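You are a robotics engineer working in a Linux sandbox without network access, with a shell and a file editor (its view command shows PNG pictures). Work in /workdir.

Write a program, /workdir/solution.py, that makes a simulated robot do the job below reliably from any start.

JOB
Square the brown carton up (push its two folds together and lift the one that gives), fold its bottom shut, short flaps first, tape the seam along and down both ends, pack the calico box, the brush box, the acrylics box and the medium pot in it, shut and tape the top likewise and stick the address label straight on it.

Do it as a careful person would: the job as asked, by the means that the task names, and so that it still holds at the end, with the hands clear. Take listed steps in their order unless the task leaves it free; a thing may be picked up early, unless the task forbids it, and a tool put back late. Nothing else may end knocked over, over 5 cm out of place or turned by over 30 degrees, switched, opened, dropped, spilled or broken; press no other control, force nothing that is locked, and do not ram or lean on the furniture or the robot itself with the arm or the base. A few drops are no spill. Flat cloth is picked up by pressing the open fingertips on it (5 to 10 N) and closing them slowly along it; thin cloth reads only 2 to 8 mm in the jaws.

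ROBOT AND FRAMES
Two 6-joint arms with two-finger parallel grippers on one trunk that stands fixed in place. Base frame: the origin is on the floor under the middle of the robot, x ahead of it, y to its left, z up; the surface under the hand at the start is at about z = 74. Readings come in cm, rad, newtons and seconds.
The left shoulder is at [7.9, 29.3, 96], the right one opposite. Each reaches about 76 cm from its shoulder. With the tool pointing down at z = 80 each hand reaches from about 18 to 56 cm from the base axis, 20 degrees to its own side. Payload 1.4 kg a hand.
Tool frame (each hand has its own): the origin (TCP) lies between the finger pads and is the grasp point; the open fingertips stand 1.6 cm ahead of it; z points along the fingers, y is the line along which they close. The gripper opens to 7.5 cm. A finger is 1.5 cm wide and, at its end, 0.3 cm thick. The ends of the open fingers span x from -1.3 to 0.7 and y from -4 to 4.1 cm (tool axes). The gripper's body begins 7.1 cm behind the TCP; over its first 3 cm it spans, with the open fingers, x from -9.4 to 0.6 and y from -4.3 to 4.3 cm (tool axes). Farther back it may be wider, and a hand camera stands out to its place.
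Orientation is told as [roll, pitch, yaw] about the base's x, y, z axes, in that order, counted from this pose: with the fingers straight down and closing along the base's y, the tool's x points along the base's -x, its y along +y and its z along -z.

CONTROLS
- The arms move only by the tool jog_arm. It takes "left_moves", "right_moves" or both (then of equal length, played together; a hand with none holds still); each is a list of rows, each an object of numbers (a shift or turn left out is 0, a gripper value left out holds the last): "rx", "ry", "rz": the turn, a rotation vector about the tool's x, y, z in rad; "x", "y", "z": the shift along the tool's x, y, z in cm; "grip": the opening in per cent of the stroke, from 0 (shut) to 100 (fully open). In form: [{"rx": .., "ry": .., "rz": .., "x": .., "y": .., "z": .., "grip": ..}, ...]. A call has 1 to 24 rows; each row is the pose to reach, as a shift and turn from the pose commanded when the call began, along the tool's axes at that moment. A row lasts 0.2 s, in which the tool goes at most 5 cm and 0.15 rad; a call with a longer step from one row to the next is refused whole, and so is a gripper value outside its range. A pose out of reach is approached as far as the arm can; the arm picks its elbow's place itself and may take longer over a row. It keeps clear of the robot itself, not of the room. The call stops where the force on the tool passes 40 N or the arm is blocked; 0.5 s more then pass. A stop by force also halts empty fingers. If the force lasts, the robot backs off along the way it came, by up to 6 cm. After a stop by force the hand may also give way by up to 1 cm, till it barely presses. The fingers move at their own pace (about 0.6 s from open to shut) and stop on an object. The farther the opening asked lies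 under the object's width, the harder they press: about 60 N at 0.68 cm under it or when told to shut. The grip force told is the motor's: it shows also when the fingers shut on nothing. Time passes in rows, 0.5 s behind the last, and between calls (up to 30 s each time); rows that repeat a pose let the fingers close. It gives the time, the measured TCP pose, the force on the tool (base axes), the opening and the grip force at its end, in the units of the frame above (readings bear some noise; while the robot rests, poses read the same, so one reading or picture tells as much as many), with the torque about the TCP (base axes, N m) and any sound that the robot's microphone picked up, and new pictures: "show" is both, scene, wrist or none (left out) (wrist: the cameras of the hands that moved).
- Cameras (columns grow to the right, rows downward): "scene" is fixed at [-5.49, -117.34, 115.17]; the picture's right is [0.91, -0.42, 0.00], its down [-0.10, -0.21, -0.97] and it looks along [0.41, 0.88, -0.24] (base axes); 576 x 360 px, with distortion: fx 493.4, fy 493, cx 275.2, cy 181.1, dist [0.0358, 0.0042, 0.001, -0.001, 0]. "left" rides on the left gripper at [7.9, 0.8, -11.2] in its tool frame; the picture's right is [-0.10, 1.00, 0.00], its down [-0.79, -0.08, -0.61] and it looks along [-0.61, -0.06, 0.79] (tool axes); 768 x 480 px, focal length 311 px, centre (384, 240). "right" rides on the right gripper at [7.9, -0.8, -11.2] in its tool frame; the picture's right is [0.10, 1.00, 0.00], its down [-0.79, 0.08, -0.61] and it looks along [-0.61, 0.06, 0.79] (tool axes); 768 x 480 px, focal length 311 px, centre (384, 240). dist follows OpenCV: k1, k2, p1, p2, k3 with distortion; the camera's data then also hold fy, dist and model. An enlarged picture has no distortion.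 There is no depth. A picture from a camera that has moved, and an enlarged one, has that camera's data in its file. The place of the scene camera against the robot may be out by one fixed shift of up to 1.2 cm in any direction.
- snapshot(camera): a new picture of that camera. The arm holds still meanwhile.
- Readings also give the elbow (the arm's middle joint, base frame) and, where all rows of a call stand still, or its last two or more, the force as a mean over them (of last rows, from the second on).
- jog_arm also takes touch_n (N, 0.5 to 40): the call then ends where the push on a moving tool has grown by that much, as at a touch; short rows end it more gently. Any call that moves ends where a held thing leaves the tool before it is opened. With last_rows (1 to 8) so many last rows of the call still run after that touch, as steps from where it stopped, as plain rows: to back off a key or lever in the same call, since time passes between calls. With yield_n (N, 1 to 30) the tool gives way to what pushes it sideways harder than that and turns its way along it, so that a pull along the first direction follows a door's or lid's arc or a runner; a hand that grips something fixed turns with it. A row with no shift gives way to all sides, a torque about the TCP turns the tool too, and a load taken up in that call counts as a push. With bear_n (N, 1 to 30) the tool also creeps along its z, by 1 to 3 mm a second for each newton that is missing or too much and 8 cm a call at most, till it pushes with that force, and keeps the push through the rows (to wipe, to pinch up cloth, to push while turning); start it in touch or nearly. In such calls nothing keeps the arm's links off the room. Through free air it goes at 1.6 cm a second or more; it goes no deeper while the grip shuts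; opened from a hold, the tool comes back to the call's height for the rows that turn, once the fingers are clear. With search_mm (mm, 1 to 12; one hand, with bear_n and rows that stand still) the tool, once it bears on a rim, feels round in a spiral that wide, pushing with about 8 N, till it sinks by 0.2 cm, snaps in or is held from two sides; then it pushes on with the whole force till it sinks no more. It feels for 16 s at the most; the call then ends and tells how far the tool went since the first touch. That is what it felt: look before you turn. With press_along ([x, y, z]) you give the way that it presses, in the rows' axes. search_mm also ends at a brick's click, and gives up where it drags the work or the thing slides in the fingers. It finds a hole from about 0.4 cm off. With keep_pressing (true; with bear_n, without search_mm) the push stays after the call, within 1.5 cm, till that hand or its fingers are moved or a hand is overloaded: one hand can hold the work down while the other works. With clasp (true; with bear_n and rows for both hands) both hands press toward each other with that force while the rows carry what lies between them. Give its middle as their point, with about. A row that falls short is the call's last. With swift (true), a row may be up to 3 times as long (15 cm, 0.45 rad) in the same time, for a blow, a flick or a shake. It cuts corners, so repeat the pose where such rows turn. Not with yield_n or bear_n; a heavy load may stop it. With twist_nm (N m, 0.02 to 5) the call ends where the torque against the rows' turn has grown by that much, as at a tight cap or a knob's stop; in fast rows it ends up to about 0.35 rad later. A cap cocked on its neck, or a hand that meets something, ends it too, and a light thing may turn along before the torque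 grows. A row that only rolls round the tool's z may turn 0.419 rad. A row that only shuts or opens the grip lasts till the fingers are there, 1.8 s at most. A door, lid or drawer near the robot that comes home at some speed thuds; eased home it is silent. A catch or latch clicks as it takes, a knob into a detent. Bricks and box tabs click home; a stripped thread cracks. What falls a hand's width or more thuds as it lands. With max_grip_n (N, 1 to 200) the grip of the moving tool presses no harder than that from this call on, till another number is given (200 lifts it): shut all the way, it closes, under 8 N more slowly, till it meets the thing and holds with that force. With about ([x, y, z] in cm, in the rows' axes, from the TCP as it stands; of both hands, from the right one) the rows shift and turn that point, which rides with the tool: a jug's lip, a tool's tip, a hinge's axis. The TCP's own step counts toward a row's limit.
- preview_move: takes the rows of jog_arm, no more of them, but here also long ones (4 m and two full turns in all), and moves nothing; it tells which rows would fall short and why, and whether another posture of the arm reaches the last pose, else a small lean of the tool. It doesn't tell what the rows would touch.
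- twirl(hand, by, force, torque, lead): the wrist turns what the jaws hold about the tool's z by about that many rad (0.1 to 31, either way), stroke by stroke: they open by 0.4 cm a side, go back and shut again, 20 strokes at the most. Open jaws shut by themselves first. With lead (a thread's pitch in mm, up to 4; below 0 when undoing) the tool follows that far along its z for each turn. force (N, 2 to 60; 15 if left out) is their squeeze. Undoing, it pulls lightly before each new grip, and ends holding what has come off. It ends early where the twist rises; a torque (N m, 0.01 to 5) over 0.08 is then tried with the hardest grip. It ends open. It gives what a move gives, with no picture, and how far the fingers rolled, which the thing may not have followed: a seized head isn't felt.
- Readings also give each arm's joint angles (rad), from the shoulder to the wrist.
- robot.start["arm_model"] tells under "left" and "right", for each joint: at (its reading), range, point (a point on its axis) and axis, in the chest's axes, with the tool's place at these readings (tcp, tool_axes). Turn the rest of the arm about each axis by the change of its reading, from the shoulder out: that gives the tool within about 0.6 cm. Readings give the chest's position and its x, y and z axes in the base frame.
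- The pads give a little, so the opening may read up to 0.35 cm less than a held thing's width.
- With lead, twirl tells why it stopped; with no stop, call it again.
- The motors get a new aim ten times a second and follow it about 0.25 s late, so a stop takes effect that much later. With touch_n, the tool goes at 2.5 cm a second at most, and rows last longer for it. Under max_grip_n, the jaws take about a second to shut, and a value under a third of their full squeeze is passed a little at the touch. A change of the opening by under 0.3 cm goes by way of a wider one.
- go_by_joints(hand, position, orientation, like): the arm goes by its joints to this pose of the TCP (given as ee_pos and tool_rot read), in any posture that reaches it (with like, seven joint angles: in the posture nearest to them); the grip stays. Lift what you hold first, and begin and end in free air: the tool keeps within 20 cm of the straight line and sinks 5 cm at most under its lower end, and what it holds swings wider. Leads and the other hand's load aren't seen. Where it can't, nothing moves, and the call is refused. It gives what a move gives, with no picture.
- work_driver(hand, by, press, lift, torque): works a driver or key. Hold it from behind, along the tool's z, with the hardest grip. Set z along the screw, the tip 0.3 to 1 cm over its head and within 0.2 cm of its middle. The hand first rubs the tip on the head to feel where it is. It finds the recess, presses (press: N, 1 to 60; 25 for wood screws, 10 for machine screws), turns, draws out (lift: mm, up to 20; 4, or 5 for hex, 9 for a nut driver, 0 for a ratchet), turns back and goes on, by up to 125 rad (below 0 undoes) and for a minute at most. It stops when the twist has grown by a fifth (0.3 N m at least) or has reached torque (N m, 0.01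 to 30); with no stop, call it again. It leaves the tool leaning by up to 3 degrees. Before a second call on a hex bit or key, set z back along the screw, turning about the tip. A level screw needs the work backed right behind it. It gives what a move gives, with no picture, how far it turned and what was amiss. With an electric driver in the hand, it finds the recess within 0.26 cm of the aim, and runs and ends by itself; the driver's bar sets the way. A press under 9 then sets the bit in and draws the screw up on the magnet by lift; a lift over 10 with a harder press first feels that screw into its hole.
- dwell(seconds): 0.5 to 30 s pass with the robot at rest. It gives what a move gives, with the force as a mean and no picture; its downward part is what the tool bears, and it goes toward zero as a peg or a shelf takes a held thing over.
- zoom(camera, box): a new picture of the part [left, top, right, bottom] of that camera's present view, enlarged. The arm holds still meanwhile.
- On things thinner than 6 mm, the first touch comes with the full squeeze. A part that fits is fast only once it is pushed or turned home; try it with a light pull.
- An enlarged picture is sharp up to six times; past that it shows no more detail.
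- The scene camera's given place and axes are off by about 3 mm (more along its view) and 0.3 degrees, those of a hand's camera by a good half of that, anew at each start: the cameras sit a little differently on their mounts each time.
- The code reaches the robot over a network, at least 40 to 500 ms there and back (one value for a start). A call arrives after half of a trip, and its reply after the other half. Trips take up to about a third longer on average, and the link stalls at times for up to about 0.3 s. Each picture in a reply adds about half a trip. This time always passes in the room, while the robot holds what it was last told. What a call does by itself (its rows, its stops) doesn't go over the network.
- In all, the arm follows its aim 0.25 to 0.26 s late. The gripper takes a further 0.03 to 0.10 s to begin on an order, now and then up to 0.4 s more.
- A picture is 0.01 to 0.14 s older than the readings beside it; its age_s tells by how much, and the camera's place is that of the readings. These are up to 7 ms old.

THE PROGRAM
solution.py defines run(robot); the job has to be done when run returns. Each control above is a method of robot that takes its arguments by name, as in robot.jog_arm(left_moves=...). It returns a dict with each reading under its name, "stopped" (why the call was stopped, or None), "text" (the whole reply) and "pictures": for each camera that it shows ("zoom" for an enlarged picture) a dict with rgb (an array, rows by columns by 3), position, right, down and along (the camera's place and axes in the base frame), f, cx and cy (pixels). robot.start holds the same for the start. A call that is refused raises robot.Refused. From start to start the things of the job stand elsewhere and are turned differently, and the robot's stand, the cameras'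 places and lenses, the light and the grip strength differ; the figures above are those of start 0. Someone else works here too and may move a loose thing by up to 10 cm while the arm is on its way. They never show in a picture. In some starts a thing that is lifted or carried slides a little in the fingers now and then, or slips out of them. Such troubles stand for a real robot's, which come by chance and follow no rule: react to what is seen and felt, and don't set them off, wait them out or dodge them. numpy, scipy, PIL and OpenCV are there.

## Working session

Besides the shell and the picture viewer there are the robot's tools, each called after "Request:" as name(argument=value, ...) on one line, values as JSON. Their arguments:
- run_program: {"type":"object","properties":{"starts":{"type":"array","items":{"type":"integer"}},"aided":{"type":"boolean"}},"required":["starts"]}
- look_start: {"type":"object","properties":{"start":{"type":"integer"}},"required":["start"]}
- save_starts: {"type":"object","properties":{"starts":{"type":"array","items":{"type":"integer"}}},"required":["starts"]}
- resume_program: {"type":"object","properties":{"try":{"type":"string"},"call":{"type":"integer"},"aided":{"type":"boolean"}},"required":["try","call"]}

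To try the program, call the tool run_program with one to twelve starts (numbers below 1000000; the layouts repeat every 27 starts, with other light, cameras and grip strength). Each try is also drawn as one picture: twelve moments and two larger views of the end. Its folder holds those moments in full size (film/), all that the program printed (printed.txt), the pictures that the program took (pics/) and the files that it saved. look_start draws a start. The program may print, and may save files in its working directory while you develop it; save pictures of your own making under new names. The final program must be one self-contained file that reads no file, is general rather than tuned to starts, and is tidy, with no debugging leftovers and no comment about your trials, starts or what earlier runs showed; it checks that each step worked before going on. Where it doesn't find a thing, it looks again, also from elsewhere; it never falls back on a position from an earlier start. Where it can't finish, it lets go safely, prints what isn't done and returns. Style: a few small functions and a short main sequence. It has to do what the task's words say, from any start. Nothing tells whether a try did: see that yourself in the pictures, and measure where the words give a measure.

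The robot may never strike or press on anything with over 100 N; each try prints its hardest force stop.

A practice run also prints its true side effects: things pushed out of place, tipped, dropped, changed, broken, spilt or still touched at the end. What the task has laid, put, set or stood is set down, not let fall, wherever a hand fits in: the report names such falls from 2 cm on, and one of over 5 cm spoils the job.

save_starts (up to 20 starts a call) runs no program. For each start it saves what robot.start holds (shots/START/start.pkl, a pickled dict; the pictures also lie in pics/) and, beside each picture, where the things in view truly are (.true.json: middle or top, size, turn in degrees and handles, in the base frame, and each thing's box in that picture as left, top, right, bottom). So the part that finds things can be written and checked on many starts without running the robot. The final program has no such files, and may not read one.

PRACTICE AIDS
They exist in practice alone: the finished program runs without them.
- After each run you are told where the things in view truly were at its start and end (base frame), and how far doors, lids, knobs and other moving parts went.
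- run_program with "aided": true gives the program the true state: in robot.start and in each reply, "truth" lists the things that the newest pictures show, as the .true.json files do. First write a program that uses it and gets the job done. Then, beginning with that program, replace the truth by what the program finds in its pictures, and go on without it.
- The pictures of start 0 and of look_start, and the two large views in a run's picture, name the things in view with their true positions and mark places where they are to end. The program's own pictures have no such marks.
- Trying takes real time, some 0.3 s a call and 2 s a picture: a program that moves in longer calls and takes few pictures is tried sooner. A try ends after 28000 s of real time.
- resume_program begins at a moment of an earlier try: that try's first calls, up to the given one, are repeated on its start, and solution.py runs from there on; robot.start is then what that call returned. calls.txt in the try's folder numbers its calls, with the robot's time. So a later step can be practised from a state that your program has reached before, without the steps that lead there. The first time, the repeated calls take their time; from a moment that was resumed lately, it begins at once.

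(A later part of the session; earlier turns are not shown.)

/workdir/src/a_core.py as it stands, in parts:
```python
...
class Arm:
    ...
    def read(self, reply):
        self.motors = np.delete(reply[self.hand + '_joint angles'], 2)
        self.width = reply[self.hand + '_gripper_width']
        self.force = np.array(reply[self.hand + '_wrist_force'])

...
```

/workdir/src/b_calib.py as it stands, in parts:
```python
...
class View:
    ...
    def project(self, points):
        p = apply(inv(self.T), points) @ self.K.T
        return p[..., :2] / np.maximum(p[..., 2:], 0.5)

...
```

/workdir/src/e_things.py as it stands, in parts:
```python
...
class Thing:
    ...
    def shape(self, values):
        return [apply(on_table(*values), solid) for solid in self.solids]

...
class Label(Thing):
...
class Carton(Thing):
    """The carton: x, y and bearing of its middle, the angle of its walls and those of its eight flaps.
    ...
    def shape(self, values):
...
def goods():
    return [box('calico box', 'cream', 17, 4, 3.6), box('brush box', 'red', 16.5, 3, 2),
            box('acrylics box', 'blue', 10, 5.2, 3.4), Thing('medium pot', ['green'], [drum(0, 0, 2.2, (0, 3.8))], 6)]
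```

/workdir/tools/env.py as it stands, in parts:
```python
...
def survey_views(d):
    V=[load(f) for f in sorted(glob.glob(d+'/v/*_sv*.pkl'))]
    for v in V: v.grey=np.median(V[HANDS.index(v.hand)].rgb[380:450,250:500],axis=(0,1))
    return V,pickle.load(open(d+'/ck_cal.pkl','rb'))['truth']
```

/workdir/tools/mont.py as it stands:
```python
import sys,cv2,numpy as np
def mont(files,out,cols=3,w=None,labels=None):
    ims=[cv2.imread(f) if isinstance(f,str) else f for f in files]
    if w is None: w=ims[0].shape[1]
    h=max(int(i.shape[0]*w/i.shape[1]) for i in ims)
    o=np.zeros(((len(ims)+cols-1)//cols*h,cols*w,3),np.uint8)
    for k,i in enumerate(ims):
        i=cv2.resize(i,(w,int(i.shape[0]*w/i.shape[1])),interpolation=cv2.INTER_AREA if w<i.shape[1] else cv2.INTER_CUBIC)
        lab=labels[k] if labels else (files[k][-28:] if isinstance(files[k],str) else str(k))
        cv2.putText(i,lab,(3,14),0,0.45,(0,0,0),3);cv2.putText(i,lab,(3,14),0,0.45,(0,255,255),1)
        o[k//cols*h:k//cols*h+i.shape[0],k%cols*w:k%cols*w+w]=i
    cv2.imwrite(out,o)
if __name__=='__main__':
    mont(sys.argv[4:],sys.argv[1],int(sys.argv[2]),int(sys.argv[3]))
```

```bash
cd /workdir && cat > tools/t_crop.py <<'E'
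exec(open('/workdir/tools/env.py').read())
name=sys.argv[1]; ims=[]
for s in sys.argv[2:]:
    V,T=survey_views(f'runs/059_start{s}')
    th={t.name:t for t in goods()+[Gun(),Label(),Carton()]}[name]; t=T[{'tape gun':'red tape gun','carton':'brown carton'}.get(name,name)]
    th.values[:3]=*t['centre'][:2],t['yaw']+90*('label' in name)
    for v in V[-4:]:
        P=np.concatenate(th.shape(th.values)); u=v.project(P); c=u.mean(0); r=max(np.ptp(u,axis=0).max()*.7,30)
        if not(0<c[0]<768 and 0<c[1]<400): continue
        k=250/r; M=np.array([[k,0,250-k*c[0]],[0,k,250-k*c[1]]]); im=cv2.warpAffine(v.rgb[:,:,::-1],M,(500,500),flags=cv2.INTER_CUBIC)
        for sol in th.shape(th.values):
            for ring in np.split(sol,2): cv2.polylines(im,[((v.project(ring)@M[:,:2].T+M[:,2])*16).astype(np.int32)],True,(0,255,0),1,cv2.LINE_AA,4)
        ims.append(im)
mont(ims,'tmp/a.png',4,400)
E
python3 tools/t_crop.py 'calico box' 4 6 10; cp tmp/a.png tmp/b.png; python3 tools/t_crop.py 'tape gun' 0 4 6 19
```

```text
(no output)
```

View /workdir/tmp/b.png

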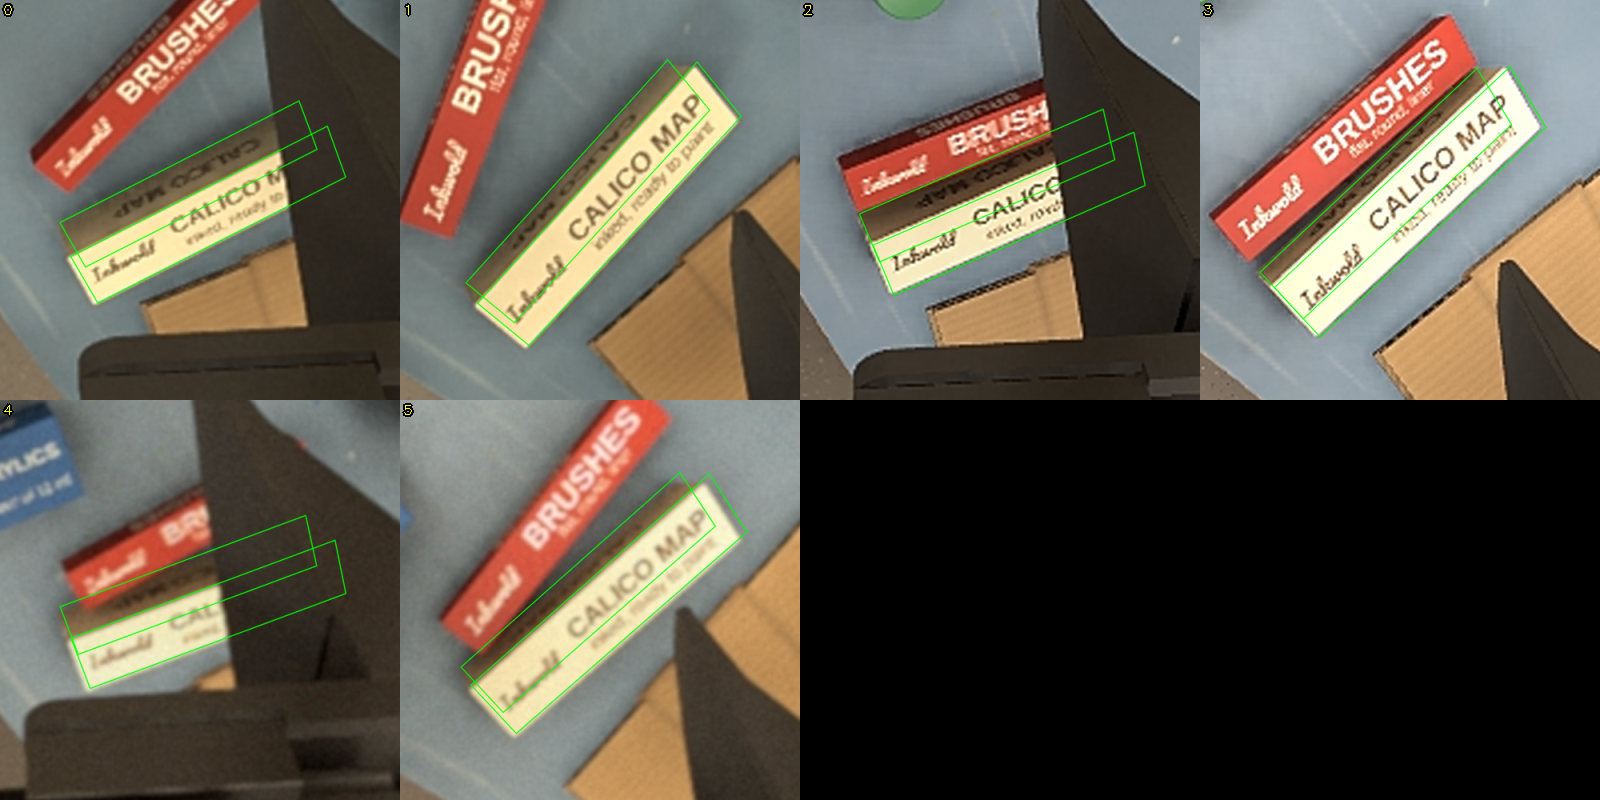

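View /workdir/tmp/a.png

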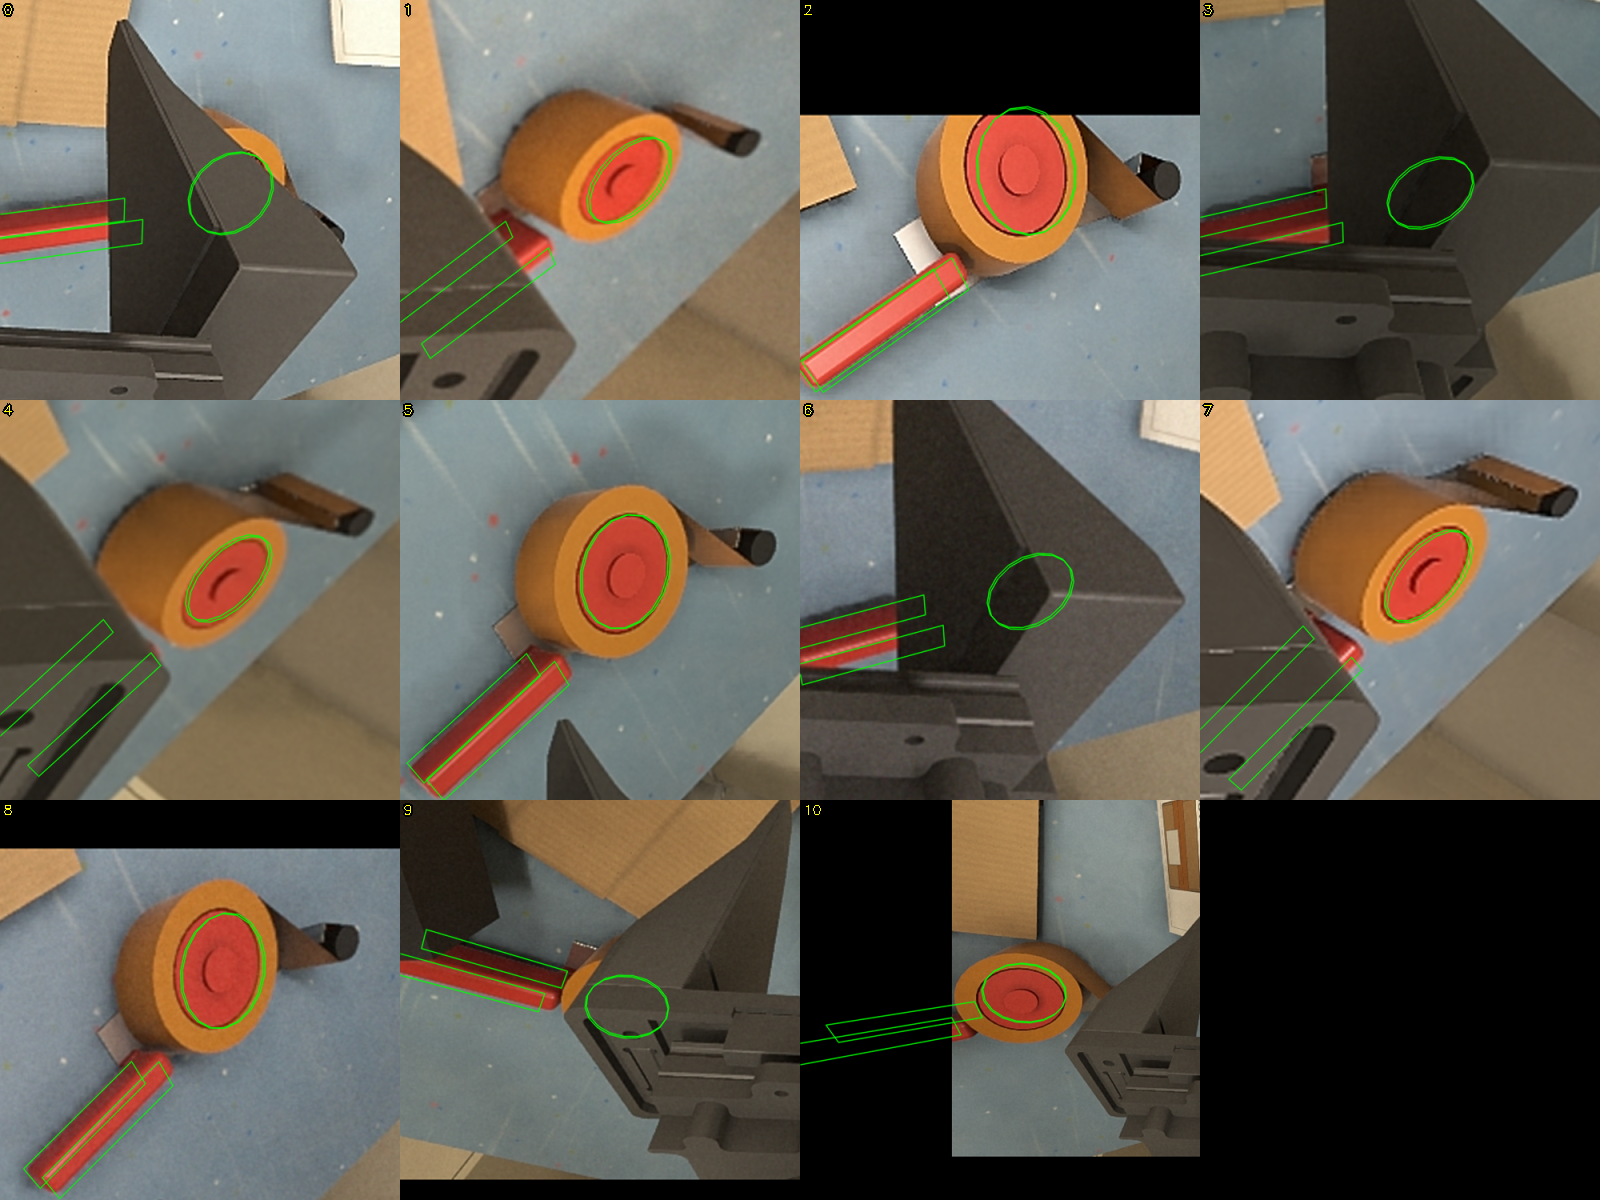

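```bash
cd /workdir && for d in $(grep -l "bear" runs/*/out.txt); do echo "## $d"; cut -c1-260 $d | head -24; done; grep -h -o "!!.*block.*" runs/*/out.txt | cut -c1-220 | sort | uniq -c | sort -rn | head -8
```

```text
## runs/055_start22/out.txt
[18 30s] touch | l [42.2 -0.5 75.7] d[-0.7 -0.1 -0. ] a[-0.2  1.5  1.2] F[-1.  2. 20.] w0.0 | r [ 53.2 -38.1  75.6] d[-0.1 -0.5 -0.3] a[-1.   0.2 -0.7] F[ 2. -1. -1.] w0.0 | C[47.9, -12.0, 74.2] y-74 t0 W 2 178 2 B l0 r-0 f0? b0 T l0 r-0 f0? b0?
[19 32s] 12 | l [42.2 -0.5 75.8] d[-0.6 -0.1  0.1] a[ 0.1  1.1 -0. ] F[-6. 14. 14.] w0.0 | r [ 52.9 -36.5  75.4] d[-0.5  1.1 -0.4] a[1.5 0.8 0.7] F[  4. -12.   0.] w0.0 | C[47.7, -11.0, 74.2] y-74 t0 W 2 178 2 B l0 r-0 f0 b0 T l0 r-0 f0? b0?
[20 34s] bear0 | l [42.2 -0.5 75.7] d[-0.7 -0.1  0. ] a[ 0.2  1.2 -0.1] F[-5. 15. 15.] w0.0 | r [ 52.8 -35.6  75.9] d[-0.6  2.   0.1] a[-3.6 -2.  -2.4] F[  7. -21.   0.] w0.0 | C[47.7, -11.0, 74.2] y-75 t0 W 4 176 4 B l0 r-0 f0 b0 T l0 r-0 f0? b0?
3.9 0
[22 37s] bear2 | l [42.2 -0.4 75.7] d[-0.6  0.   0. ] a[ 0.4  1.3 -0.2] F[-6. 14. 14.] w0.0 | r [ 54.2 -33.5  80. ] d[0.9 4.1 4.1] a[-5.1 -7.4 -4.1] F[  7. -24.   6.] w0.0 | C[48.1, -10.6, 74.2] y-72 t0 W 20 160 20 B l0 r-0 f0 b0 T l0 r-0 f0? b0?
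20.3 0
end 23 calls 37 s real 18 cpu 1
      2 !! stopped in row 8 (left hand): the arm was blocked (hand on something outside); the commanded pose is now the measured one
      1 !! stopped in row 8 (right hand): the arm was blocked; the commanded pose is now the measured one
      1 !! stopped in row 6 (right hand): the arm was blocked (hand on something outside); the commanded pose is now the measured one
      1 !! stopped in row 6 (left hand): the arm was blocked (hand on something outside); the commanded pose is now the measured one
      1 !! stopped in row 5 (left hand): the arm was blocked (hand on something outside); the commanded pose is now the measured one
      1 !! stopped in row 19 (right hand): the arm was blocked (hand on something outside); the commanded pose is now the measured one
      1 !! stopped in row 17 (right hand): the arm was blocked (hand on something outside); the commanded pose is now the measured one
      1 !! stopped in row 11 (left hand): the arm was blocked (hand on something outside); the commanded pose is now the measured one
```

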